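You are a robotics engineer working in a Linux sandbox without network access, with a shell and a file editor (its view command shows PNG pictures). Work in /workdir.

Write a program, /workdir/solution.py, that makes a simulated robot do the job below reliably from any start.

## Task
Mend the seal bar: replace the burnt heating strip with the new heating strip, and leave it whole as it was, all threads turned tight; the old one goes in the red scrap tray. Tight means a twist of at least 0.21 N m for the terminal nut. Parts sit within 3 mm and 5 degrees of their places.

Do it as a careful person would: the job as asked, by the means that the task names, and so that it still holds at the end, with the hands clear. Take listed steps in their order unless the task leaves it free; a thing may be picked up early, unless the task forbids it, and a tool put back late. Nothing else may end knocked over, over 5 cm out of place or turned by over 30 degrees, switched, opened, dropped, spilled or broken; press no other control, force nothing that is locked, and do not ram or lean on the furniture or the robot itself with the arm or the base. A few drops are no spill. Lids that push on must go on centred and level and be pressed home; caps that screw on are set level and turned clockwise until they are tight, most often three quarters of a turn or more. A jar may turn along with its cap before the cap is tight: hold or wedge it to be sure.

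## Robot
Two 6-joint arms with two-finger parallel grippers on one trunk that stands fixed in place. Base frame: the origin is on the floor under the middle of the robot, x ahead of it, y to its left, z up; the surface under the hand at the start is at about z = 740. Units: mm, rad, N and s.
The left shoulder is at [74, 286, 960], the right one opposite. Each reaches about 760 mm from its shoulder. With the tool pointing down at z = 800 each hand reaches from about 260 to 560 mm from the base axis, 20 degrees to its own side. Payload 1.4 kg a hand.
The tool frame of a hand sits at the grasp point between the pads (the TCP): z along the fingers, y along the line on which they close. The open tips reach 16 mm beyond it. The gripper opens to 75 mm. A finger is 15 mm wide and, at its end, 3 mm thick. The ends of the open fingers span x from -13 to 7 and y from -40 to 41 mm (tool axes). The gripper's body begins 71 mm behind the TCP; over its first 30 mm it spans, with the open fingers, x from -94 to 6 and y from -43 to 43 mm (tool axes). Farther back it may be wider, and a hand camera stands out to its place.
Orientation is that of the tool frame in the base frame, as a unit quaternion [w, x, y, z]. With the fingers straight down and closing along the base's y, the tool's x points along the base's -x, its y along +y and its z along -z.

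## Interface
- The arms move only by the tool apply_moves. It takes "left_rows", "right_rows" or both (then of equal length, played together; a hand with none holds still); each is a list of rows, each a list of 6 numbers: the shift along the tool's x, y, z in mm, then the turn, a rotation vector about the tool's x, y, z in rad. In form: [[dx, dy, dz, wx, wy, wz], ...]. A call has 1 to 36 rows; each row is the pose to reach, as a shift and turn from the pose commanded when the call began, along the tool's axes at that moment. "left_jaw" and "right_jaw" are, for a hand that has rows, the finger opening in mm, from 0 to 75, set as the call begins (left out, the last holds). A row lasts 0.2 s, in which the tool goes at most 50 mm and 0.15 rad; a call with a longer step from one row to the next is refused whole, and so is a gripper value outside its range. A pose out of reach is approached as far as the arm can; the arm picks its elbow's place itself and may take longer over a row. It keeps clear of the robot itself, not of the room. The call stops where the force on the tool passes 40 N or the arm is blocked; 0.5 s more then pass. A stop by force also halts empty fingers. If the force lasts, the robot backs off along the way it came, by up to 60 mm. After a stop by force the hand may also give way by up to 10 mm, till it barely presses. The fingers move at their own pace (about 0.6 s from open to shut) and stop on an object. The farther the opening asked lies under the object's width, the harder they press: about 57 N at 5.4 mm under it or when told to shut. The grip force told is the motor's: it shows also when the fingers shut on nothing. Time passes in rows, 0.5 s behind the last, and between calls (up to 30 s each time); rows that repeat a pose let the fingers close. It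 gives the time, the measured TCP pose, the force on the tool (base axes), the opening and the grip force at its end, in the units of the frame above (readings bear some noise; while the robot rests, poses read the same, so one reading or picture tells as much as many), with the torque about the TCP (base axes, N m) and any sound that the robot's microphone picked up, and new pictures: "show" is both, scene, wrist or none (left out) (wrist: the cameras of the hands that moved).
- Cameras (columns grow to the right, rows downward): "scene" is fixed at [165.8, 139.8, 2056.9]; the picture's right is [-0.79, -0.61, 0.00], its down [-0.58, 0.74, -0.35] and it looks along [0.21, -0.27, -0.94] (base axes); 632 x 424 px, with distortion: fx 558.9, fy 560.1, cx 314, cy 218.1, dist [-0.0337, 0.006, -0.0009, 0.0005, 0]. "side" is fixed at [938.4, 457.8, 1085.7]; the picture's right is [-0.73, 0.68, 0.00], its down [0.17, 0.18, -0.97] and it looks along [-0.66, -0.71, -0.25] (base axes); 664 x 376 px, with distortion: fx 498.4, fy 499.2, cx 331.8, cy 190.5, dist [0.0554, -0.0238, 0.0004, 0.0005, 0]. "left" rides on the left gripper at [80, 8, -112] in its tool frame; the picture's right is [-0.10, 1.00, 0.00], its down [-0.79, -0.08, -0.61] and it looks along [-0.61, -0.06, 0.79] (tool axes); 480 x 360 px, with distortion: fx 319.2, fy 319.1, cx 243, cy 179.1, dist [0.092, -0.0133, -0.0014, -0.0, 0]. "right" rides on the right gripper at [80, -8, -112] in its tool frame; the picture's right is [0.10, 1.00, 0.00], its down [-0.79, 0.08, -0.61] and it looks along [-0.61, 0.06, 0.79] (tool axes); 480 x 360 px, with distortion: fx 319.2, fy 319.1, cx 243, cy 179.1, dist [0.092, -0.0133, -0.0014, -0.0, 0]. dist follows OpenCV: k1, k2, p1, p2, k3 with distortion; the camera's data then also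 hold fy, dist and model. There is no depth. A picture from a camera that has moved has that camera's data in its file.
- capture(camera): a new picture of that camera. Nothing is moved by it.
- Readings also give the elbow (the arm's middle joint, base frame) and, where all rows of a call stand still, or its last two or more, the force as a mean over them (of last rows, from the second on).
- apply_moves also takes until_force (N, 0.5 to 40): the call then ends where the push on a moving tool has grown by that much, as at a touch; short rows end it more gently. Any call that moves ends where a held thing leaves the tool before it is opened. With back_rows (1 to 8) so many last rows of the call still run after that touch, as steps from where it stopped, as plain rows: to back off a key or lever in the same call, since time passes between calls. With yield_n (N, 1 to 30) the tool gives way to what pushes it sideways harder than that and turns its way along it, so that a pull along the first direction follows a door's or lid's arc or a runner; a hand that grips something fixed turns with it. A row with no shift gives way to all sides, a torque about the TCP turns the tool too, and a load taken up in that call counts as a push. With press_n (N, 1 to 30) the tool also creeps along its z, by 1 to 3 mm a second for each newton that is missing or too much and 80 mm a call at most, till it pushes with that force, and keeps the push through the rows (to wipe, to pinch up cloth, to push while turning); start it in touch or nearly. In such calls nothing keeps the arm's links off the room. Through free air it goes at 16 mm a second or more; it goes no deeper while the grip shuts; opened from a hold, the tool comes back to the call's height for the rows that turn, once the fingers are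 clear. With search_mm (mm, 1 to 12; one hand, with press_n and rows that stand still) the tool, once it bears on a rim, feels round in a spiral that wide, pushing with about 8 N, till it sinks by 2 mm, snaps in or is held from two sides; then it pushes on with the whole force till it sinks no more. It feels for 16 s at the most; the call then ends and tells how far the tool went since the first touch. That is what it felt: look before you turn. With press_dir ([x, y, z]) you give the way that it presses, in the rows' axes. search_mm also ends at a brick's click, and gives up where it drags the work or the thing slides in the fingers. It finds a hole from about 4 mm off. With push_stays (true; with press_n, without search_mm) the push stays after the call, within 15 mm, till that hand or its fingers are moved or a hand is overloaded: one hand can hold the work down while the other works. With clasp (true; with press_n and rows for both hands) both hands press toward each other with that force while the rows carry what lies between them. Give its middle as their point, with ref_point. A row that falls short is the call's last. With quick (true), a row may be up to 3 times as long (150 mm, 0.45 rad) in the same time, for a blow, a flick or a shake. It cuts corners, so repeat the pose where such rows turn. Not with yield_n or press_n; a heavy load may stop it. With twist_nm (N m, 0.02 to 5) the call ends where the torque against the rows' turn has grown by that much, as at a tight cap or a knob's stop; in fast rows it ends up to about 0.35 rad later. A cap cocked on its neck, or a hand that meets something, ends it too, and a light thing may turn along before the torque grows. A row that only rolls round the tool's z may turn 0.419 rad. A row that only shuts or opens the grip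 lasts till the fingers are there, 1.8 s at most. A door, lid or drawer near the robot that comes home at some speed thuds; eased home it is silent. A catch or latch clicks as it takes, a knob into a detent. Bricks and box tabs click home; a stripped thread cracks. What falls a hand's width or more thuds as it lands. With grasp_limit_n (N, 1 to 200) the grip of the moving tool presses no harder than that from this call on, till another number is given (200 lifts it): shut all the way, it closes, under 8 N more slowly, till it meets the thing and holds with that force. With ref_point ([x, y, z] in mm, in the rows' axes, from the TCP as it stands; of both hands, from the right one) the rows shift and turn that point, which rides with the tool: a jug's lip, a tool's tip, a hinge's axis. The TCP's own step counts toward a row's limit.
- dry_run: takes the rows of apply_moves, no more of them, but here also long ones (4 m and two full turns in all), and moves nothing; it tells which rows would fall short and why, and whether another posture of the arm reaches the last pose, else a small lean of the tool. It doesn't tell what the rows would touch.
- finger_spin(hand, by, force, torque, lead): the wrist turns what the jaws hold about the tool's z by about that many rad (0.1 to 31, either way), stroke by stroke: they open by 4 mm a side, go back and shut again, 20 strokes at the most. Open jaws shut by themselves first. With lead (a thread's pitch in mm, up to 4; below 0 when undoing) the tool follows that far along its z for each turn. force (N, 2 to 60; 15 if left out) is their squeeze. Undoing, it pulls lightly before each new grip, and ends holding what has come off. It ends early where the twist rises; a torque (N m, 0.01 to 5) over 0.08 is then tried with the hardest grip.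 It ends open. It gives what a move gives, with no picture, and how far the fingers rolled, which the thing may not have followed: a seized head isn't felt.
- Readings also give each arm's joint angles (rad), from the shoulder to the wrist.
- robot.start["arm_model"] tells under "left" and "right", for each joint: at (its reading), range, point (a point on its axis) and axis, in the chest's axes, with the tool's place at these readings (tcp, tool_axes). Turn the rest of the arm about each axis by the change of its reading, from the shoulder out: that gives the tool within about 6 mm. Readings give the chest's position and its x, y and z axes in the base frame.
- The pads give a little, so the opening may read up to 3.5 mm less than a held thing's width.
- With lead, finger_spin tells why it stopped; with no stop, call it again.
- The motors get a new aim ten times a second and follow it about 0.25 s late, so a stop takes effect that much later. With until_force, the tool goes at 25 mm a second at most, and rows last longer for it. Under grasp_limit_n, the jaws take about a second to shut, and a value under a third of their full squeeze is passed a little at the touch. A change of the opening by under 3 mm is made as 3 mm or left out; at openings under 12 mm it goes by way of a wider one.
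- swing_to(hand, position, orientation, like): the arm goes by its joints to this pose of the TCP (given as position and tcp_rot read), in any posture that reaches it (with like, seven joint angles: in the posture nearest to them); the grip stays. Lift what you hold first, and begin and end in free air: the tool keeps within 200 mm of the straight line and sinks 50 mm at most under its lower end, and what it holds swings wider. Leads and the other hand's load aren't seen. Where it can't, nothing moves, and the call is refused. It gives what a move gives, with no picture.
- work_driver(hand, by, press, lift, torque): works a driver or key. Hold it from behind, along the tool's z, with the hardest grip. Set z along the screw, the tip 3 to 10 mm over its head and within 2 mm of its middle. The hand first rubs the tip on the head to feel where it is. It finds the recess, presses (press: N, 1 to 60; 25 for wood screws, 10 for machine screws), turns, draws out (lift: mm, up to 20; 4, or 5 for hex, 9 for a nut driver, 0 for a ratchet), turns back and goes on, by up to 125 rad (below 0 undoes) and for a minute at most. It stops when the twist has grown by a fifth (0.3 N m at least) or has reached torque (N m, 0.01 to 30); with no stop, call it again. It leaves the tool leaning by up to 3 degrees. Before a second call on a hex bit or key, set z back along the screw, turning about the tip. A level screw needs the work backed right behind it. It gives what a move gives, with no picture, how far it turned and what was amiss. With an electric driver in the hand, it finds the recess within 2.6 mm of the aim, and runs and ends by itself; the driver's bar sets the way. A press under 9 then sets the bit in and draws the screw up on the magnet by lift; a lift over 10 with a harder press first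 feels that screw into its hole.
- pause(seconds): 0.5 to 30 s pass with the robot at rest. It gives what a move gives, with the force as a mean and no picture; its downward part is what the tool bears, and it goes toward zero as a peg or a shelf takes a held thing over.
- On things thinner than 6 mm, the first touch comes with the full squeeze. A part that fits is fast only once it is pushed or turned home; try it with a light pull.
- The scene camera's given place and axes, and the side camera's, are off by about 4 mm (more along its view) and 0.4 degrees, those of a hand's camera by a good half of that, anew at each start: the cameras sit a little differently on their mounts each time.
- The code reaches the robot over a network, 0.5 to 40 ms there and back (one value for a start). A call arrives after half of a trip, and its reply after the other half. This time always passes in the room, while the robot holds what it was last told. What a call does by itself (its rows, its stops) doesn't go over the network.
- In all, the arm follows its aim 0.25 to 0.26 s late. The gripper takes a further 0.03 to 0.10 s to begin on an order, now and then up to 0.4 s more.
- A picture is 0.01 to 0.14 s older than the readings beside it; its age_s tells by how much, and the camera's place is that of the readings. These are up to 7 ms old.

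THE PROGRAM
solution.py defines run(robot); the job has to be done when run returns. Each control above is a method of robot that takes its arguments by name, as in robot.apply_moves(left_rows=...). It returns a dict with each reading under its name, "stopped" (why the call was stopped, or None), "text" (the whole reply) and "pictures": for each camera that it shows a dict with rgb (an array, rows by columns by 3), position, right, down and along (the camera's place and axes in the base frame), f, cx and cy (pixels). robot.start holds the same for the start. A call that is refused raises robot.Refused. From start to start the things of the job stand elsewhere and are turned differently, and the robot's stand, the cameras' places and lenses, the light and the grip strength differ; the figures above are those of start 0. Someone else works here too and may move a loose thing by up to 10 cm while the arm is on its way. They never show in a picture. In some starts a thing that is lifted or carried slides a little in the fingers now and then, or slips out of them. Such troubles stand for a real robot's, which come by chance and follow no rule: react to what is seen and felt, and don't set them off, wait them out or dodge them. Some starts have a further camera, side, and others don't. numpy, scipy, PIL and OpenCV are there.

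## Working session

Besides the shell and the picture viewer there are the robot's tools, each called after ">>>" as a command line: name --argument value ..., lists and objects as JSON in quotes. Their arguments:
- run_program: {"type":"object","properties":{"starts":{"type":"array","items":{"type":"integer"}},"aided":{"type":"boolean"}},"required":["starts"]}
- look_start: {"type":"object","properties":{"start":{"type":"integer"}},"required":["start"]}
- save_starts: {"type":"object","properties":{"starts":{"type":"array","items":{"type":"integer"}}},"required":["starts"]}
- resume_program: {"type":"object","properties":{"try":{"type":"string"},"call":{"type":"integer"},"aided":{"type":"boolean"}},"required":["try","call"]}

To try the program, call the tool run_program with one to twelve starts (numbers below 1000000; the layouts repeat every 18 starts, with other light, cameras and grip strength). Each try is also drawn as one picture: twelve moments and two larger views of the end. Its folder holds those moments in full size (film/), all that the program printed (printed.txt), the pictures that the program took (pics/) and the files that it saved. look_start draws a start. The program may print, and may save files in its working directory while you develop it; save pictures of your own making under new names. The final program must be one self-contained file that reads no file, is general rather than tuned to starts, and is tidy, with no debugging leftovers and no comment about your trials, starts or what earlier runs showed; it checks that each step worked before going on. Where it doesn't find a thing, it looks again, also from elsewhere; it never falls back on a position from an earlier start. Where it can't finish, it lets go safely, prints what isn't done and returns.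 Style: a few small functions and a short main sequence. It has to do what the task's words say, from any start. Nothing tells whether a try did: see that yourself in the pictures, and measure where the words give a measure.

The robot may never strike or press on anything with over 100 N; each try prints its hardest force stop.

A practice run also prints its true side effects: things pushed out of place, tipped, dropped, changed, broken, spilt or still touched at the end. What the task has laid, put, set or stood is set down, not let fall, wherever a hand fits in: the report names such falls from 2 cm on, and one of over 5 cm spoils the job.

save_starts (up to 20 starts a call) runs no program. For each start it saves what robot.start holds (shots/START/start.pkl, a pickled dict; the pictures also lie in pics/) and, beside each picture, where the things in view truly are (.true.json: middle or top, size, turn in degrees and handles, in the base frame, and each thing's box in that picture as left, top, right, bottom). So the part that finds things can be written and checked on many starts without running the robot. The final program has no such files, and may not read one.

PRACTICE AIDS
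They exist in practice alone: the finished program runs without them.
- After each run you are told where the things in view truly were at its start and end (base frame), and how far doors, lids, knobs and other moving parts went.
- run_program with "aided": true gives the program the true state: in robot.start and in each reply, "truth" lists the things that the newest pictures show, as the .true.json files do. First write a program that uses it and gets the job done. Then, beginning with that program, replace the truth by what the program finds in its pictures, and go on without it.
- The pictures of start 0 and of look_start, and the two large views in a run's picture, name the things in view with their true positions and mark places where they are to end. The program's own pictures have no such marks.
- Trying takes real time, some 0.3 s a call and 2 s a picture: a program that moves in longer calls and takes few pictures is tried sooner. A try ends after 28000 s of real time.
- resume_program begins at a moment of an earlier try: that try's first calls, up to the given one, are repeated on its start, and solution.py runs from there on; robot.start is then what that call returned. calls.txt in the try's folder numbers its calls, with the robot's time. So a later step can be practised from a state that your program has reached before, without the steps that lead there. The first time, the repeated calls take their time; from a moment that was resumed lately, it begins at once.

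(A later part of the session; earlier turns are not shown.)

```bash
cd /workdir && grep -n "    def \|^def \|^class " dev/main.py
```

```text
42:class Mishap(Exception):
48:def pose(p=(0, 0, 0), turn=(0, 0, 0)):
55:def flat(x=0.0, y=0.0, z=0.0, yaw=0.0):
60:def pinch(p, heading=0.0, lean=0.0):
65:def gap(A, B):
70:def nudge(T, v):
74:def heading_of(T):
78:def up(T, height):
82:def carry(T, points):
86:def unit(v):
90:def dot(a, b):
94:def levered(v):
99:def cell_of(p):
104:def depth_in(area):
109:def leeway(*sigma):
114:def loose(mm, degrees):
126:def tone(colour):
130:class Solid:
133:    def __init__(self, corners, colour, spacing=3.0):
147:def box(x, y, z, colour, spacing=3.0):
151:def disc(x, radius, z, colour):
156:def finger(side):
190:def lengthwise(xs, z):
195:class Part:
202:    def __init__(self, name, solids, place=None, turns=2, falls=(), span=(), grips=(), spare=(), core=(0, 0, 0),
214:    def at(self, place):
219:    def moved(self, motion):
222:    def corners(self):
225:    def width(self, grip):
228:    def resting(self, place, level):
232:    def upright(self):
237:    def fallen(self):
243:class View:
246:    def __init__(self, pic, place=None):
251:    def pixels(self, xy):
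260:    def shows(self, xy):
264:    def sample(self, image, xy):
267:    def slope(self, blur):
276:    def rays(self, z, cells=MAP):
281:    def from_above(self, z):
288:    def bare(self):
293:    def drawn(self, parts, rays):
300:def cast(camera, parts, xy):
322:class Outline:
325:    def __init__(self, view, movers, others):
351:    def match(self, xy, blur, pick=slice(None)):
358:    def motion(self, frame):
365:    def measure(self, reach):
376:    def guess(self, frame, root, tries):
392:def fit(view, movers, others, frame, doubt, tries=600):
415:def wary_fit(view, movers, others, frame, narrow, wide, margin):
422:def likely_places(view, movers, odds, backdrop=None):
448:def search(view, movers, others, odds):
458:class Errors:
467:    def __init__(self):
471:    def kinship(self, a, b):
478:    def mean(self, state):
481:    def doubt(self, state):
485:    def learn(self, state, error, noise):
492:class Arm:
499:    def __init__(self, robot, side, waiting):
513:    def chain(self, q):
523:    def solve(self, goal, q, rounds=30):
537:    def bearing(self, p):
540:    def strain(self, T, heights):
558:    def effort(self, T, heights):
565:    def read(self, reply):
567:        def get(name):
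576:    def halt(self, reply):
580:    def state(self, q):
587:    def where(self):
590:    def misread(self, T, q):
594:    def place_load(self):
598:    def pinches(self):
602:    def holds(self):
605:    def unload(self, place):
611:    def holding(self, place, z=0.0, spot=(0, 0), rise=0.0, sway=0.0):
618:    def hand(self):
622:    def polar(self, T):
629:    def poses(self, rows):
637:    def route(self, start, goal, spine=((0, 0, 0),)):
655:    def track(self, goals, pace):
670:    def led(self, path):
680:    def split(self, a, b):
686:    def send(self, aims, **options):
706:    def move(self, *goals, pace=35.0, jaw=None, twist=None):
718:    def goto(self, *goals, **options):
725:    def travel(self, goal, **options):
730:    def rise(self, pace=20.0):
736:    def folded(self, bearing):
739:    def tuck(self, aside=0.0):
746:    def picture(self):
757:    def doubt(self):
760:    def learn(self, seen, info, doubt):
767:    def orient(self, firm, slack, others):
780:    def sight(self, movers, others, doubt, tries=600, least=SEEN):
793:    def sight_load(self, others):
795:        def tried(slide):
818:class Bench:
821:    def __init__(self, robot):
844:    def but(self, *parts):
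847:    def whim(self):
851:    def heights(self, *ignored):
861:    def cramped(self, arm):
867:    def tops(self, points, ignored):
872:    def hover(self, part, place):
879:    def spots(self, part):
888:    def overviews(self):
896:    def find(self, movers, near=None, views=()):
909:    def survey(self):
920:    def chart(self, bare):
929:    def look(self, arm, *targets):
954:    def doubt(self, part, mm=4):
965:    def likeliest(self, arm, part, doubt, guesses):
967:        def tried(T):
977:    def pin(self, arm, part, doubt, least):
985:    def vantages(self, arms, part, points, away):
995:    def peer(self, part, points):
1005:    def hanging(self, part):
1012:    def examine(self, part):
1031:    def use(self, arm, p):
1046:    def crowding(self, part, T):
1054:    def plan(self, part, support, places):
1057:        def awkward(T, cramped):    # a long part had better not be swung round
1061:        def ranked(cramped):
1083:    def cost(self, part, support, places):
1088:    def approach(self, arm, part, grip, margin=16):
1105:    def take(self, arm, part, grip):
1118:    def let_go(self, arm, part):
1127:    def put(self, arm, support, place):
1129:        def over(height, slid=1.0):
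1148:    def offset(self, part, seat):
1152:    def poised(self, arm, seat, height, spot=(0, 0), far=None, sway=0.0):
1158:    def tap(self, arm, seat, rim, last, spot):
1163:    def sink(self, arm, seat, rim, last, middle):
1173:    def descend(self, arm, seat, floor):
1197:    def thread(self, arm, seat):
1215:    def centre(self, arm, seat):
1227:    def check_far_end(self, part):
1235:    def transfer(self, part, support, places):
1253:    def deliver(self, part, support, place):
1266:    def park(self, part):
1275:    def scrapped(self):
1278:    def scrap(self):
1286:    def refit(self, part):
1291:    def sweep(self, nut, way):
1309:    def face(self, nut, way):
1321:    def deepened(self, nut, grips):
1325:    def stroke(self, arm, nut, grips, twist=None):
1335:    def swing_back(self, arm, nut, grips):
1341:    def nut_height(self, arm, nut, *others):
1347:    def unscrew(self, nut, turns):
1359:    def take_off(self, nut):
1365:    def askew(self, clamp):
1368:    def straighten(self, clamp):
1376:    def creep(self, arm, nut, end):
1389:    def tighten(self, nut, clamp):
1412:    def cover_shift(self):
1419:    def slide_cover(self, by):
1421:        def along():
1437:    def check_cover(self):
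1446:    def withdraw(self, but=None):
1451:    def note_drop(self, arm):
1458:    def free_hands(self):
1477:    def track_down(self, part):
1479:        def backdrop(z):
1496:    def retrieve(self, part):
1510:    def tumbles(self, arm, part):
1531:    def tumble(self, part):
1540:    def rub(self, arm, part, grip, way):
1552:    def drag_clear(self, part, arm, grip, turn):
1554:        def cost(shift):
1569:    def roll(self, cover):
1579:    def persist(self, step, *parts):
1594:def steps_of(bench):
1606:def run(robot):
```

```bash
cd /workdir && sed -n 1000,1300p dev/main.py
```

```text
                arm.travel(T, jaw=45)
                self.look(arm)
                return arm
        raise Mishap(f"neither hand can look at the {part.name}")

    def hanging(self, part):
        """The ways in which a small part near a stud may hang aslant on its tip."""
        tips = [self.bar.place @ up(clamp.seat, STUD_TOP - 6 - clamp.seat[2, 3]) for clamp in self.clamps]
        tips = [tip for tip in tips if not part.tail and norm((tip - part.place)[:2, 3]) < 50]
        angles = np.linspace(-0.6, 0.6, 5)
        return [tip @ flat(yaw=yaw) @ pose(turn=(roll, 0.65, 0)) for tip, yaw, roll in product(tips, angles, angles)]

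    def examine(self, part):
        """Finds how a part lies that may have fallen over or onto something."""
        for least in SEEN, CLEAR if self.attempt < 3 else SEEN:
            arm = self.peer(part, [np.add(part.core, (0.85 * end * part.tail, 0, 0)) for end in ENDS])
            below = self.tops(carry(part.place, np.concatenate([solid.edges[:, 0] for solid in part.solids])), part)
            levels = np.unique(np.percentile(below, (10, 60, 97), method="nearest").round())
            middle = flat(*carry(part.place, part.core)[:2], 0, heading_of(part.place))
            guesses = [part.resting(middle @ turn @ rest @ pose(-np.array(part.core)), z)
                       for turn, rest, z in product(YAWS[:1] if part.tail else YAWS, part.rests, levels)]
            last, part.astray = part.place, False
            part.place, level_share = self.likeliest(arm, part, self.doubt(part, 7), guesses)
            if levels.max() > TABLE:
                part.astray = True
                guesses = [last, part.place, *guesses, *self.hanging(part)]
                place, share = self.likeliest(arm, part, self.doubt(part, 7), guesses)
                part.astray = share > level_share + 0.08
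                part.place = place if part.astray else part.place
            self.pin(arm, part, self.doubt(part, 7), least)

    def use(self, arm, p):
        """Clears the way for an arm to work at p. The first time, it learns its errors by looking at the jig."""
        self.withdraw(arm)
        arm.rise()
        if arm.aside is not None:
            arm.goto(arm.folded(np.clip(arm.bearing(p) * arm.axes[0, 2], 0, 1) * arm.axes[0, 2]), pace=45, jaw=45)
        arm.aside = None
        if not arm.errors.errors:
            for _, T in self.vantages([arm], self.bar, [(x, 0, 30) for x in (-130, 130)], 140)[:3]:
                with suppress(Mishap):
                    arm.travel(T)
                    return self.look(arm)

    # ------------------------------------------------------------ taking and putting

    def crowding(self, part, T):
        """How much stands where the fingers have to go to take the part, or between them."""
        half = part.width(inv(part.place) @ T) / 2
        points = carry(T, [(x, side * y, z) for z in range(14, -70, -7) for x in (6, 0.9 * z - 21)
                           for y in np.linspace(half - 6, half + 15 - z / 4, 5) for side in ENDS])
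        room = np.maximum(points[:, 2] - 3, part.corners()[:, 2].min() + 2) - self.tops(points, part)
        return np.sqrt(-0.5 * room[room < 0].sum())

    def plan(self, part, support, places):
        """The easiest way to move a part to one of the places on a support: its cost, the arm, the grip, the turn of
        the part and the number of the place."""
        def awkward(T, cramped):    # a long part had better not be swung round
            way, swing = norm((T - part.place)[:2, 3]), abs(T[:3, 0] @ part.place[:3, 1])
            return way / 1000 + (part.tail * swing / 35 if part.tail else 3 * cramped[cell_of(T[:3, 3])])

        def ranked(cramped):
            return sorted((awkward(T, cramped), k) for k, T in enumerate(places))

        heights, start, places = self.heights(part), part.upright(), [support.place @ place for place in places]
        best, ways = (np.inf,), {arm: ranked(self.cramped(arm)) for arm in self.arms}
        grips = part.grips if support is self.bar or part in self.mounted else [*part.grips, *part.spare]
        for lean, arm, (point, heading) in product([*LEANS, *TILTS[:2]], self.arms, grips):
            grip = pinch(point, heading, lean)
            cost, turn = min(((arm.effort(start @ t @ grip, heights), t) for t in part.turns), key=lambda c: c[0])
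            cost += lean ** 2 + 8 * (lean < 0) + 0.1 * (arm.aside is not None) + self.whim()
            cost += self.crowding(part, start @ turn @ grip)
            for way, k in ways[arm]:
                if cost + way >= best[0]:
                    break
                total = cost + way + arm.effort(places[k] @ grip, heights)
                if total < best[0]:
                    total += arm.route(start @ turn @ grip, places[k] @ grip, carry(inv(grip), part.spine))[0]
                best = min(best, (total, arm, grip, turn, k), key=lambda option: option[0])
        if best[0] == np.inf:
            raise Mishap(f"neither arm can move the {part.name}")
        return best

    def cost(self, part, support, places):
        with suppress(Mishap):
            return self.plan(part, support, places)[0]
        return np.inf

    def approach(self, arm, part, grip, margin=16):
        """Brings the fingers to the part, looking on the way. They are open by a margin more than its width."""
        self.use(arm, part.place[:3, 3])
        high, arm.width = up(part.place @ grip @ flat(z=-40), 20), part.width(grip)
        arm.travel(up(high, max(0, TABLE + CARRY + 15 - high[2, 3])), jaw=arm.width + margin)
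        self.look(arm, part)
        arm.goto(up(part.place @ grip, 18), pace=20)
        self.look(arm, part)
        goal = part.place @ grip
        arm.goto(goal, pace=6)
        sag = gap(goal, arm.where())[2]
        if sag > 3:    # a stretched arm may come to rest too low
            arm.move(up(goal, 18), up(goal, sag - 1.5), pace=6)
        if sag < -15:
            arm.rise()
            raise Mishap(f"the fingers do not get down to the {part.name}")

    def take(self, arm, part, grip):
        self.approach(arm, part, grip, 10 if part.tail and self.crowding(part, part.place @ grip) > 1 else 16)
        arm.move(jaw=0)
        part.lost = not arm.pinches()
        if part.lost:
            raise Mishap(f"the fingers missed the {part.name}")
        offset = gap(inv(arm.where()) @ part.place @ grip, np.eye(4)) * [1, 0, 1, 0, 1, 0]
        arm.hold = arm.gripped = nudge(np.eye(4), offset) @ inv(grip)
        arm.load, part.lay = part, part.place
        self.mounted = [other for other in self.mounted if other is not part]
        arm.rise(pace=7)
        self.look(arm)

    def let_go(self, arm, part):
        """Opens the fingers and looks whether the part stays at its place, or how it has tipped."""
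        arm.move(arm.where())
        arm.move(up(arm.where(), 25), pace=10, jaw=arm.width + 16)
        if part.fallen():
            self.examine(part)
        else:
            self.look(arm, part)

    def put(self, arm, support, place):
        """Sets the load down at a place on the support. What has to end under the beam is slid there, tail first."""
        def over(height, slid=1.0):
            return arm.holding(support.place @ place, height, (way * (1 - slid), 0), 25 * (way > 0 and height > 10))

        goal = support.place @ place
        way = max(0, BEAM[0] + 15 - carry(goal, (-arm.load.tail, 0, 0))[0]) / max(goal[0, 0], 0.5)
        arm.travel(over(CARRY - 5, 0))
        arm.goto(over(30, 0), pace=20)
        tray_in_view = support is self.tray and way < 60
        self.look(arm, *([support] if tray_in_view else []))
        arm.goto(over(16, 0), over(16), pace=15)
        arm.move(over(10), over(-4), pace=3)
        if norm(gap(arm.where(), over(0))[:3]) > 45:
            part, heights = arm.load, self.heights(arm.load)
            spot = min(self.spots(part), default=part.lay,
                       key=lambda T: arm.effort(arm.holding(T), heights) + self.whim())
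            part.refuge = self.top, spot
            raise Mishap(f"the {part.name} has not got to its place")
        self.let_go(arm, arm.unload(support.place @ place))

    def offset(self, part, seat):
        """Where a part, or the tail of a long one, is from a seat on the bar."""
        return carry(inv(self.bar.place @ seat) @ part.place, (-part.tail, 0, 0)) + (part.tail, 0, 0)

    def poised(self, arm, seat, height, spot=(0, 0), far=None, sway=0.0):
        """The pose of the tool that has the load at a height over a seat on the bar. The far end of a long load stays
        clear of the rims unless its height is given."""
        far = max(arm.load.rims[0], height) + 8 if far is None else far
        return arm.holding(self.bar.place @ seat, height, spot, far - height, sway)

    def tap(self, arm, seat, rim, last, spot):
        """Lifts the load over a rim, lowers it at another spot and tells where from the rim's middle it then is."""
        arm.move(*[self.poised(arm, seat, rim + z, xy) for z, xy in ((4.5, last), (4.5, spot), (-6.5, spot))], pace=4)
        return self.offset(arm.load, up(seat, rim))

    def sink(self, arm, seat, rim, last, middle):
        """Taps round the middle till the load sinks below a rim, and gives the spot where it did. Where the rim is felt
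        to be higher than thought, the seat is raised to match."""
        for spot in TAPS + middle:
            felt, last = self.tap(arm, seat, rim, last, spot), spot
            if felt[2] < -3.4 and norm(felt[:2]) < (8 if arm.load.tail else BESIDE):
                return spot
            seat[2, 3] += max(felt[2], 0)
        raise Mishap(f"the {arm.load.name} does not go on")

    def descend(self, arm, seat, floor):
        """Feels the load's way down to the floor over its seat. A first tap beside the mark tells the true level. A
        long part goes tail first, as the camera shows that end; its far end sways as it sinks, till it catches."""
        part = arm.load
        backwards, sideways = (inv(self.bar.place @ seat) @ arm.where())[:2, :2].T
        middle = -ALOOF * backwards
        spot = middle + 6.5 * sideways
        seat = up(seat, max(-3, self.tap(arm, seat, part.rims[0], spot, spot)[2]))
        for rim in part.rims:
            spot = middle = self.sink(arm, seat, rim, spot, middle)
        if part.tail:
            arm.move(*[self.poised(arm, seat, 2.5 + (rim - 8) * 0.8 ** k, spot + (np.sin(1.3 * k), 0),
                                   (part.rims[0] + 8) * (1 - k / 32), 5 * np.sin(0.8 * k) * np.sin(0.1 * k) ** 0.5)
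                       for k in range(32)])
            arm.move(self.poised(arm, seat, -1.5, spot, far=-1), pace=5)
        else:    # a clamp is kept off the cover's end
            arm.move(self.poised(arm, seat, floor - 3.5, spot - (2.5 * (part in self.clamps), 0)), pace=3)
        arm.picture()
        arm.sight_load(self.but(part))
        if self.offset(part, seat)[2] > floor + (5 if part.tail else 2.7):
            raise Mishap(f"the {part.name} does not go down")
        if part in self.nuts and self.look(arm) and norm(self.offset(part, seat)[:2]) > BESIDE:
            raise Mishap("the nut has gone down beside its stud")

    def thread(self, arm, seat):
        """Brings the load over a stud, or the cover over the strip, and leaves it on its seat."""
        part, floor = arm.load, NUT_TURNS * (arm.load in self.nuts)
        arm.travel(self.poised(arm, seat, CARRY + 5 - seat[2, 3]))
        self.look(arm)
        arm.goto(self.poised(arm, seat, part.rims[0] + (16 if part is self.cover else 8)), pace=12)
        if not self.look(arm):
            raise Mishap("the bar is not seen clearly")
        self.descend(arm, seat, floor)
        self.mounted.append(arm.unload(up(self.bar.place @ seat, floor)))
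        if part is self.cover:
            self.centre(arm, seat)
        self.let_go(arm, part)
        if part is self.cover and abs(self.offset(part, seat)[0] - ALOOF) > 1.5 + 0.2 * self.attempt:
            raise Mishap("the cover is not midway between the studs")
        if part.tail:
            self.check_far_end(part)

    def centre(self, arm, seat):
        """Slides the cover on the bar till it leaves room for both clamps."""
        goal = arm.where()
        for _ in range(4):
            self.look(arm, self.cover)
            miss, before = self.offset(self.cover, seat)[:2] - (ALOOF, 0), arm.where()
            if abs(miss[0]) < 0.8:
                break
            goal = pose(-self.cover.place[:3, :2] @ miss) @ goal
            arm.move(goal)
            self.cover.place = flat(*gap(arm.where(), before)[:2]) @ self.cover.place

    def check_far_end(self, part):
        arm = self.peer(part, [(part.tail - 10, 0, 0)])
        level, caught = leeway(1.5, 1, 0.7, 0.3, 0.1, 0.2), leeway(1.5, 1, 0.7, 2, 3, 1)
        near_end = part.place @ flat(-part.tail)
        motion = wary_fit(arm.view, [part], self.but(part) + arm.hand(), near_end, level, caught, 0.12)[0]
        if 2 * part.tail * (motion @ part.place)[2, 0] > 9:
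            raise Mishap(f"the far end of the {part.name} is not down")

    def transfer(self, part, support, places):
        """Moves a part to one of the places on the support. Gives the arm and its grip."""
        if part.tail and part not in self.mounted:
            self.drag_clear(part, *self.plan(part, support, places)[1:4])
        _, arm, grip, turn, k = self.plan(part, support, places)
        part.place = part.place @ turn
        stance = inv(part.upright()) @ part.place
        if support is not self.bar:
            part.refuge = support, places[k] @ stance
        elif part not in self.mounted:
            part.refuge = self.top, part.place
        self.take(arm, part, inv(stance) @ grip)
        if support is self.bar:
            self.thread(arm, places[k])
        else:
            self.put(arm, *part.refuge)
        return arm, grip

    def deliver(self, part, support, place):
        """Moves a part to a place on the support. One that lies badly for that is first laid more handily."""
        self.retrieve(part)
        places = [place @ turn for turn in part.turns]
        direct = self.cost(part, support, places)
        if direct > 7:
            least, arm, grip = self.plan(part.at(support.place @ place), support, places)[:3]
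            heights = self.heights(part)
            spots = [spot for spot in self.spots(part) if arm.effort(spot @ grip, heights) < 2]
            if self.cost(part, self.top, spots) + least + 3 < direct:
                self.transfer(part, self.top, spots)
        self.transfer(part, support, places)

    def park(self, part):
        """Lays a part on the bench. The cover may also go on the strip rest, beside the new strip."""
        self.retrieve(part)
        spots = self.spots(part)
        if part is self.cover:
            side = -np.sign((inv(self.rest.place) @ self.new.place)[1, 3])
            spots += [self.rest.place @ flat(0, 25 * side, 14) @ turn for turn in part.turns]
        self.transfer(part, self.top, spots)

    def scrapped(self):
        return not self.old.lost and (np.abs(carry(inv(self.tray.place), self.old.corners())) < (187, 39, 20)).all()

    def scrap(self):
        if not self.scrapped():
            self.deliver(self.old, self.tray, flat(z=5))
        with suppress(Mishap):
            self.find([self.tray], self.tray.place)
        if not self.scrapped():
            raise Mishap("the burnt strip is not in the tray")

    def refit(self, part):
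        self.deliver(part, self.bar, part.seat)

    # ------------------------------------------------------------ the nuts

    def sweep(self, nut, way):
        """The arm that can turn the nut farthest, and the grips of one stroke. That runs anticlockwise for the way 1
        and clockwise for -1."""
        heights, options = self.heights(), []
        for arm, lean in product(self.arms, LEANS):
            point = (0, 0, 8.5 + 3 * lean)    # high enough for the fingers to miss the clamp
            grips = [pinch(point, arm.bearing(nut.place[:3, 3]) + way * h, lean) for h in np.linspace(-1.2, 1.2, 19)]
            efforts = np.array([arm.effort(nut.place @ grip, heights) for grip in grips])
            runs = label(efforts < max(2, self.attempt))[0]
            for run in range(1, runs.max() + 1):
```

```bash
cd /workdir && sed -n 1300,1617p dev/main.py
```

```text
            for run in range(1, runs.max() + 1):
                steps = np.flatnonzero(runs == run)
                worth = len(steps) / 7 - efforts[steps].mean() - lean ** 2 - self.whim()
                options.append((worth, arm, grips[steps[0]:steps[-1] + 1]))
        _, arm, grips = max(options, key=lambda o: o[0], default=(0, None, []))
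        if len(grips) < 4:
            raise Mishap("neither arm can turn the nut")
        return arm, grips

    def face(self, nut, way):
        """Brings a hand round the nut to turn it. The choice is made again once that arm knows its errors."""
        nut.place = pose(nut.place[:3, 3])
        for _ in range(2):
            arm, grips = self.sweep(nut, way)
            self.use(arm, nut.place[:3, 3])
        for grip in grips[-1], grips[len(grips) // 2]:
            arm.travel(up(nut.place @ grip, 38), jaw=nut.span[1] + 16)
            self.look(arm, nut)
        self.approach(arm, nut, self.deepened(nut, grips)[0])
        return arm, grips

    def deepened(self, nut, grips):
        """The higher the nut stands over its clamp, the deeper the fingers may take it."""
        return [up(grip, -0.7 * (nut.place[2, 3] - TABLE - nut.seat[2, 3])) for grip in grips]

    def stroke(self, arm, nut, grips, twist=None):
        """Shuts the fingers on the nut and turns it through the grips. One that is nearly free is pressed down."""
        before, push = arm.where(), 3.5 if nut.undone > NUT_TURNS - 1.5 else 0.2
        arm.move(*[up(nut.place @ grip, -push) for grip in self.deepened(nut, grips[1:])], jaw=0, twist=twist)
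        if not arm.pinches():
            raise Mishap("the fingers missed the nut")
        turns = gap(arm.where(), before)[5] / (2 * np.pi)
        nut.undone, nut.place = nut.undone + turns, up(nut.place, turns)
        nut.place[2, 3] = np.clip(nut.place[2, 3], TABLE + nut.seat[2, 3], TABLE + nut.seat[2, 3] + NUT_TURNS)

    def swing_back(self, arm, nut, grips):
        """Opens the fingers and takes them back to the first grip, high enough to miss the clamp."""
        lifts = np.minimum(5, np.minimum(2.5 * np.arange(len(grips)), 1.5 * np.arange(len(grips))[::-1]))
        goals = [up(nut.place @ grip, lift) for grip, lift in zip(self.deepened(nut, grips[::-1]), lifts)]
        arm.move(*goals, jaw=arm.width + 12)

    def nut_height(self, arm, nut, *others):
        """Lets go of the nut and sees how far it stands over its seat. The other parts are looked at, too."""
        arm.move(up(arm.where(), 22), pace=10, jaw=arm.width + 16)
        self.look(arm, nut, *others)
        return nut.place[2, 3] - TABLE - nut.seat[2, 3]

    def unscrew(self, nut, turns):
        """Goes on till the nut is undone by so many turns in all."""
        arm, grips = self.face(nut, 1)
        self.stroke(arm, nut, grips)
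        while nut.undone < turns:
            self.swing_back(arm, nut, grips)
            self.stroke(arm, nut, grips)
        height = self.nut_height(arm, nut)
        if height < turns - 2.5:
            nut.undone = height
            raise Mishap("the nut has not come up")

    def take_off(self, nut):
        """Unscrews a nut and lays it aside. One that has gone missing in its last turn is off already."""
        if nut.undone < NUT_TURNS + (-1 if nut.lost else 0.1):
            self.unscrew(nut, NUT_TURNS + 0.5)
        self.park(nut)

    def askew(self, clamp):
        return abs(gap(clamp.place, self.bar.place @ clamp.seat)[5]) > np.radians(3)

    def straighten(self, clamp):
        """Takes a clamp by its lip, beside the nut, and turns it into line with the bar."""
        arm, grip = self.plan(clamp, self.bar, [clamp.seat])[1:3]
        self.approach(arm, clamp, flat(17) @ grip)
        clamp.place = self.bar.place @ clamp.seat
        arm.move(clamp.place @ flat(17) @ grip, jaw=0)
        self.let_go(arm, clamp)

    def creep(self, arm, nut, end):
        """Turns on in small steps, up to the grip `end` at most, and tells whether the nut has come tight. For a
        margin, it goes on for a few steps more unless the twist is ample."""
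        T, twists, axis = arm.where(), [arm.twist], pose(nut.place[:3, 3])
        while twists[-1] < AMPLE and max(twists[:-3], default=0) < TIGHT:
            if max(twists) < TIGHT and gap(T, nut.place @ end)[5] < 0.04:
                return False
            T = axis @ flat(yaw=-0.06) @ inv(axis) @ T
            arm.move(T)
            twists.append(arm.twist)
        arm.move(arm.where())
        return True

    def tighten(self, nut, clamp):
        if nut.lost and self.offset(nut, nut.seat)[2] > NUT_TURNS - 1:
            self.refit(nut)
        if self.askew(clamp):
            if nut.undone < 0.3:
                self.unscrew(nut, 0.3)
            self.straighten(clamp)
        arm, grips = self.face(nut, -1)
        while True:
            self.stroke(arm, nut, grips, twist=0.2)
            tight = self.creep(arm, nut, grips[-1])
            if tight or nut.undone < -3:
                break
            self.swing_back(arm, nut, grips)
        nut.undone, height = 0.0, self.nut_height(arm, nut, clamp)
        if height > 2.5 or not tight:
            nut.undone = height
            raise Mishap("the nut has not come tight")
        if self.askew(clamp):
            raise Mishap("the clamp has turned under the nut")

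    # ------------------------------------------------------------ the cover under its clamps

    def cover_shift(self):
        """How far the cover lies along the bar from its seat. Its ends only show from the side."""
        self.cover.place = self.bar.place @ self.cover.seat
        arm = self.peer(self.bar, [(end * 0.8 * self.cover.tail, 0, 35) for end in ENDS])
        self.pin(arm, self.cover, self.doubt(self.cover), SEEN)
        return self.offset(self.cover, self.cover.seat)[0]

    def slide_cover(self, by):
        """Takes the cover beside a clamp and slides it along the bar till the hand is seen to have gone so far."""
        def along():
            self.look(arm)
            return (inv(self.bar.place) @ arm.where())[0, 3]

        _, arm, grip, turn, _ = self.plan(self.cover, self.bar, [self.cover.seat @ turn for turn in self.cover.turns])
        self.approach(arm, self.cover, turn @ flat(17) @ grip)
        arm.move(jaw=0)
        end, goal = along() + by, arm.where()
        for _ in range(4):
            goal = pose(by * self.bar.place[:3, 0]) @ goal
            arm.move(goal)
            by = end - along()
            if abs(by) < 0.6:
                break
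        self.let_go(arm, self.cover)

    def check_cover(self):
        """Slides the cover back if it has moved while the nuts were turned; it is then checked anew."""
        shift = self.cover_shift()
        if abs(shift) > 1.5 + 0.1 * self.attempt:
            self.slide_cover(-shift)
            raise Mishap("the cover has slid under its clamps")

    # ------------------------------------------------------------ mishaps

    def withdraw(self, but=None):
        for arm in self.arms:
            if arm is not but and arm.aside != 0:
                arm.tuck()

    def note_drop(self, arm):
        """A load that drops while it is lifted off its seat is expected back there. Any other is lost."""
        part, seat = arm.load, self.bar.place @ arm.load.seat
        part.lost = any(norm((T - seat)[:2, 3]) > 15 for T in (part.place, part.lay))
        arm.unload(part.lay)
        self.mounted += [] if part.lost else [part]

    def free_hands(self):
        """Opens the fingers. What they still hold is set down first, unless it has not come away at all."""
        for arm in self.arms:
            if arm.holds() and norm(gap(arm.load.place, arm.load.lay)[:3]) < 6:
                arm.load.undone = min(arm.load.undone, NUT_TURNS - 1)
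                self.note_drop(arm)
            if arm.holds():
                support, place = arm.load.refuge
                arm.rise()
                if support.lost:
                    arm.travel(arm.holding(arm.load.lay, TABLE + CARRY - arm.load.lay[2, 3]))
                    support.lost = False
                    self.find([support], support.place)
                self.put(arm, support, place)
            elif arm.aside is None:
                if arm.load:
                    self.note_drop(arm)
                arm.move(jaw=min(arm.opening + 14, 55))

    def track_down(self, part):
        """Finds a lost part by what has changed on the bench. If it shows nowhere, its last place is tried again."""
        def backdrop(z):
            return first.from_above(z) - first.drawn(parts, first.rays(z))[0] + first.drawn(others, first.rays(z))[0]

        (firsts, parts), last, mounted, others = self.at_first, part.place, self.mounted, self.but(part)
        self.mounted = [other for other in mounted if other is not part]
        odds = np.exp(-norm(MAP - last[:2, 3], axis=2) / 1200)
        for first, view in zip(firsts, self.overviews()):
            part.place = flat(z=TABLE)
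            places = [place for likeness, place in likely_places(view, [part], odds, backdrop) if likeness > 0.5]
            for place in places[:2]:
                ray = carry(inv(view.place), place[:3, 3])
                depth = min(ray[2], *cast(view.place, others, ray[None, :2] / ray[2])[0])    # it may lie on something
                part.place = pose(carry(view.place, ray * depth / ray[2]), place[:3, :3])
                with suppress(Mishap):
                    return self.examine(part)
        self.mounted, part.place, part.lost, part.astray = mounted, last, False, False

    def retrieve(self, part):
        """Finds a part that has dropped, was moved or keeps giving trouble, and stands it upright. For that, the cover
        has to wait till the strip rest is free."""
        if part.lost or self.attempt > 1 and part not in self.mounted:
            self.track_down(part)
        if part is self.cover and self.new not in self.mounted:
            return
        for _ in range(5):
            if part.fallen() and len(part.rests) > 1:
                (self.roll if part.tail else self.tumble)(part)
        part.lost = part.place[2, 2] < 0.8
        if part.lost:
            raise Mishap(f"the {part.name} lies the wrong way up")

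    def tumbles(self, arm, part):
        """The ways in which an arm can move a fallen part and turn it towards upright by leaning the hand: their cost,
        the arm, the grip and the part's new pose. What is then left to do should be easy to do from the new spot."""
        heights, spots = self.heights(part), [T for T in self.spots(part) if norm((T - self.jig.place)[:2, 3]) < 420]
        grips = [pinch((0, 0, 6), 0, tilt) for tilt in TILTS]
        efforts = np.array([[arm.effort(spot @ grip, heights) for spot in spots] for grip in grips])
        easy = (efforts < 1.5).T.reshape(-1, 16, len(TILTS))
        scope = np.maximum(easy * (TILTS[-1] - TILTS), np.roll(easy, 8, 1) * (TILTS - TILTS[0])).max(2)
        efforts += [(norm((spot - self.jig.place)[:2, 3]) / 400) ** 4 for spot in spots]
        sides = [(part.place @ flat(yaw=k * np.pi / 6))[:3, 1] for k in range(0, 12, 1 if part in self.nuts else 3)]
        for side, before in product([side for side in sides if spots and abs(side[2]) < 0.7], TILTS):
            T = pinch(carry(part.place, part.core) - (0, 0, 4), np.arctan2(-side[0], side[1]), before)
            cost = arm.effort(T, heights) + self.crowding(part, T) + 10 * abs(side[2]) + self.whim()
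            for after, effort in zip(TILTS, efforts):
                turned = pinch((0, 0, 0), 0, after) @ inv(T) @ part.place
                x, y, z = turned[:3, 2]
                slant = np.arccos(min(z, 1) if z > 0.54 else 0 if z > -0.3 else -1)    # once it has settled
                left = np.maximum(0, slant - np.roll(scope, -round(np.arctan2(y, x) * 8 / np.pi), 1).ravel())
                costs = cost + effort + 2.5 * slant + 4 * left
                yield costs.min(), arm, inv(part.place) @ T, spots[costs.argmin()] @ turned

    def tumble(self, part):
        options = [option for arm in self.arms for option in self.tumbles(arm, part) if option[0] < np.inf]
        if not options:
            raise Mishap(f"neither arm can pick up the {part.name}")
        _, arm, grip, goal = min(options, key=lambda option: option[0])
        part.refuge = self.top, part.resting(goal, TABLE)
        self.take(arm, part, grip)
        self.put(arm, *part.refuge)

    def rub(self, arm, part, grip, way):
        """Presses the shut fingertips on a part, draws them through some shifts from a grip and finds it anew."""
        T = pose(way[0]) @ part.upright() @ grip
        tip = carry(T, [(0, 0, 14.7)])
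        grip = inv(part.place) @ up(T, self.tops(tip, None)[0] - 1 - tip[0, 2])
        self.approach(arm, part, grip, -part.width(grip))
        part.lost = True
        touch = up(part.place @ grip, gap(arm.where(), part.place @ grip)[2])
        arm.move(*[pose(shift - way[0]) @ touch for shift in way[1:]], pace=5)
        part.place = flat(*way[-1][:2]) @ part.place
        self.track_down(part)

    def drag_clear(self, part, arm, grip, turn):
        """Draws a long part out of a gap in which the fingers would not get round it."""
        def cost(shift):
            line = np.concatenate([spine + share * shift for share in (0.5, 1)])
            blocked = (self.tops(line, part) > line[:, 2] + 2) | self.strange[cell_of(line)]
            T = pose(shift) @ part.upright() @ grip
            trouble = shift.any() * (0.5 + norm(shift) / 200 + blocked.sum() / 4)
            return self.crowding(part, T) + arm.effort(T, heights) + trouble

        part.place, heights = part.place @ turn, self.heights(part)
        spine = carry(part.upright(), np.linspace(part.spine[0], part.spine[-1], 30))
        if self.crowding(part, part.upright() @ grip) > 1:
            ways = [flat(yaw=heading_of(part.place) + k * np.pi / 8)[:3, 0] for k in range(16)]
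            shift = min((length * way for length in (0, 15, 30, 55, 85, 120) for way in ways), key=cost)
            if shift.any():
                self.rub(arm, part, grip, np.array([(0, 0, 0), (0, 0, -7), shift + 5 * unit(shift) - (0, 0, 7)]))

    def roll(self, cover):
        """Lays the fallen cover on the strip rest. Unless it is upright there, it is rolled on by a quarter turn."""
        arm, grip = self.transfer(cover, self.rest, [up(turn, 14) for turn in cover.turns])
        self.examine(cover)
        if cover.fallen():
            side = unit(cover.place[:3, :3] @ (0, 1, -1) * (1, 1, 0))
            edge = norm(cover.span * (side @ cover.place[:3, :3])) / 2 - (2.5 if cover.place[2, 2] > -0.7 else 1.5)
            arc = [side * (edge + s) - (0, 0, 1.5 + min(s * s / 45, 11)) for s in range(0, 28, 3)]
            self.rub(arm, cover, grip, [side * edge, *arc])

    def persist(self, step, *parts):
        """Does a step. After a mishap it frees the hands and starts the step over."""
        for self.attempt in range(ATTEMPTS):
            try:
                if self.attempt:
                    self.free_hands()
                for arm in self.arms if self.attempt == 2 else []:
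                    arm.rise()
                    arm.errors = Errors()
                return step(*parts)
            except Mishap as mishap:
                print(mishap)
        raise Mishap(f"giving up after {ATTEMPTS} attempts")


def steps_of(bench):
    steps = [("find the parts", bench.survey)]
    steps += [("take off a nut", bench.take_off, nut) for nut in bench.nuts]
    steps += [("take off a clamp", bench.park, clamp) for clamp in bench.clamps]
    steps += [("take off the cover", bench.park, bench.cover), ("scrap the burnt strip", bench.scrap)]
    steps += [("fit the new strip", bench.refit, bench.new), ("put the cover back", bench.refit, bench.cover)]
    steps += [("put a clamp back", bench.refit, clamp) for clamp in bench.clamps]
    for nut, clamp in zip(bench.nuts, bench.clamps):
        steps += [("put a nut back", bench.refit, nut), ("tighten it", bench.tighten, nut, clamp)]
    return steps + [("check the cover", bench.check_cover)]


def run(robot):
    bench = Bench(robot)
    steps = steps_of(bench)
    try:
        while steps:
            bench.persist(*steps[0][1:])
            steps.pop(0)
    except (Mishap, robot.Refused) as mishap:
        print(f"{mishap}; not done:", ", ".join(step[0] for step in steps))
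    for finish in bench.free_hands, bench.withdraw:
        with suppress(Mishap, robot.Refused):
            bench.persist(finish)
```

```bash
cd /workdir && ls runs/082_start90006/pics | grep png | tr '\n' ' ' | cut -c1-3200; echo; grep -n capture runs/082_start90006/calls.txt | awk '{print NR": call "$1" t="$2}' | sed -n 78,125p | tr '\n' ';'; cat dev/mont.py
```

```text
000_left.png 000_right.png 000_scene.png 000_side.png 004_scene.png 007_scene.png 010_scene.png 014_right.png 017_right.png 019_right.png 021_right.png 024_right.png 112_right.png 115_right.png 117_right.png 121_right.png 125_right.png 130_right.png 133_right.png 136_right.png 138_right.png 140_right.png 186_right.png 188_right.png 190_right.png 194_right.png 198_right.png 203_right.png 206_right.png 208_right.png 212_right.png 216_right.png 221_right.png 224_right.png 226_right.png 230_right.png 233_right.png 239_right.png 242_right.png 244_right.png 248_right.png 251_right.png 256_right.png 260_right.png 262_right.png 266_right.png 269_right.png 274_right.png 277_scene.png 280_right.png 282_right.png 286_right.png 288_right.png 290_right.png 297_right.png 300_right.png 303_right.png 305_right.png 307_right.png 311_right.png 313_right.png 315_right.png 321_right.png 322_right.png 324_right.png 326_right.png 329_right.png 332_right.png 334_right.png 336_right.png 340_right.png 342_right.png 344_right.png 358_right.png 361_right.png 364_right.png 366_right.png 370_right.png 372_right.png 374_right.png 380_right.png 383_right.png 386_right.png 388_right.png 392_right.png 394_right.png 396_right.png 401_right.png 402_right.png 406_right.png 408_right.png 410_right.png 412_right.png 414_right.png 500_right.png 503_right.png 505_right.png 509_right.png 511_right.png 513_right.png 542_scene.png 545_right.png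 547_right.png 550_right.png 552_right.png 556_right.png 558_right.png 560_right.png 594_right.png 599_right.png 602_scene.png 605_right.png 607_right.png 610_right.png 612_right.png 616_right.png 618_right.png 620_right.png 653_right.png 659_right.png 661_scene.png 664_right.png 667_right.png 669_right.png 672_right.png 674_right.png 676_right.png 680_right.png 683_right.png 690_right.png 693_scene.png 696_right.png 698_right.png 701_scene.png 705_right.png 707_right.png 709_scene.png 712_right.png 714_right.png 716_right.png 719_scene.png 722_right.png 725_right.png 728_scene.png 732_right.png 736_left.png 738_left.png 740_left.png 742_left.png 747_right.png 749_scene.png 752_right.png 754_right.png 756_right.png 759_scene.png 762_right.png 764_right.png 767_scene.png 771_right.png 773_right.png 776_scene.png 779_right.png 781_right.png 783_right.png 

78: call 338:338 t=789.0;79: call 341:341 t=795.6;80: call 343:343 t=798.2;81: call 347:347 t=805.2;82: call 349:349 t=809.3;83: call 351:351 t=810.9;84: call 356:356 t=818.7;85: call 357:357 t=819.0;86: call 360:360 t=823.4;87: call 362:362 t=826.4;88: call 364:364 t=828.8;89: call 366:366 t=831.4;90: call 368:368 t=833.0;91: call 449:449 t=1086.8;92: call 452:452 t=1094.9;93: call 454:454 t=1096.5;94: call 458:458 t=1102.5;95: call 460:460 t=1104.4;96: call 462:462 t=1106.2;97: call 490:490 t=1159.7;98: call 493:493 t=1166.2;99: call 495:495 t=1197.6;100: call 497:497 t=1229.5;101: call 499:499 t=1231.4;102: call 503:503 t=1236.5;103: call 505:505 t=1238.5;104: call 507:507 t=1240.9;105: call 540:540 t=1300.7;106: call 545:545 t=1307.5;107: call 548:548 t=1313.9;108: call 551:551 t=1321.4;109: call 553:553 t=1353.6;110: call 555:555 t=1385.7;111: call 557:557 t=1388.1;112: call 561:561 t=1393.3;113: call 563:563 t=1395.4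;114: call 565:565 t=1397.3;115: call 598:598 t=1457.1;116: call 603:603 t=1464.6;117: call 605:605 t=1469.9;118: call 608:608 t=1477.8;119: call 611:611 t=1506.7;120: call 613:613 t=1539.5;121: call 615:615 t=1571.0;122: call 617:617 t=1603.2;123: call 619:619 t=1605.1;124: call 623:623 t=1610.8;125: call 626:626 t=1617.5;import sys,cv2,numpy as np
def mont(files,out,cols=3,w=None,labels=None):
    ims=[cv2.imread(f) if isinstance(f,str) else f for f in files]
    if w: ims=[cv2.resize(i,(w,int(i.shape[0]*w/i.shape[1])),interpolation=cv2.INTER_CUBIC if w>i.shape[1] else cv2.INTER_AREA) for i in ims]
    H=max(i.shape[0] for i in ims);W=max(i.shape[1] for i in ims)
    rows=(len(ims)+cols-1)//cols
    M=np.zeros((rows*H,cols*W,3),np.uint8)
    for k,i in enumerate(ims):
        r,c=divmod(k,cols); M[r*H:r*H+i.shape[0],c*W:c*W+i.shape[1]]=i
        l=labels[k] if labels else (files[k][-30:] if isinstance(files[k],str) else str(k))
        cv2.putText(M,l,(c*W+3,r*H+14),0,0.45,(0,255,255),1)
    cv2.imwrite(out,M)
if __name__=='__main__':
    mont(sys.argv[4:],sys.argv[1],int(sys.argv[2]),int(sys.argv[3]) or None)
```

```bash
cd /workdir && P=runs/082_start90006/pics; python dev/mont.py view/m90006a.jpg 4 400 $P/500_right.png $P/505_right.png $P/509_right.png $P/511_right.png $P/513_right.png $P/542_scene.png $P/545_right.png $P/547_right.png $P/550_right.png $P/552_right.png $P/556_right.png $P/558_right.png $P/560_right.png $P/594_right.png $P/599_right.png $P/602_scene.png
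```

```text
(no output)
```

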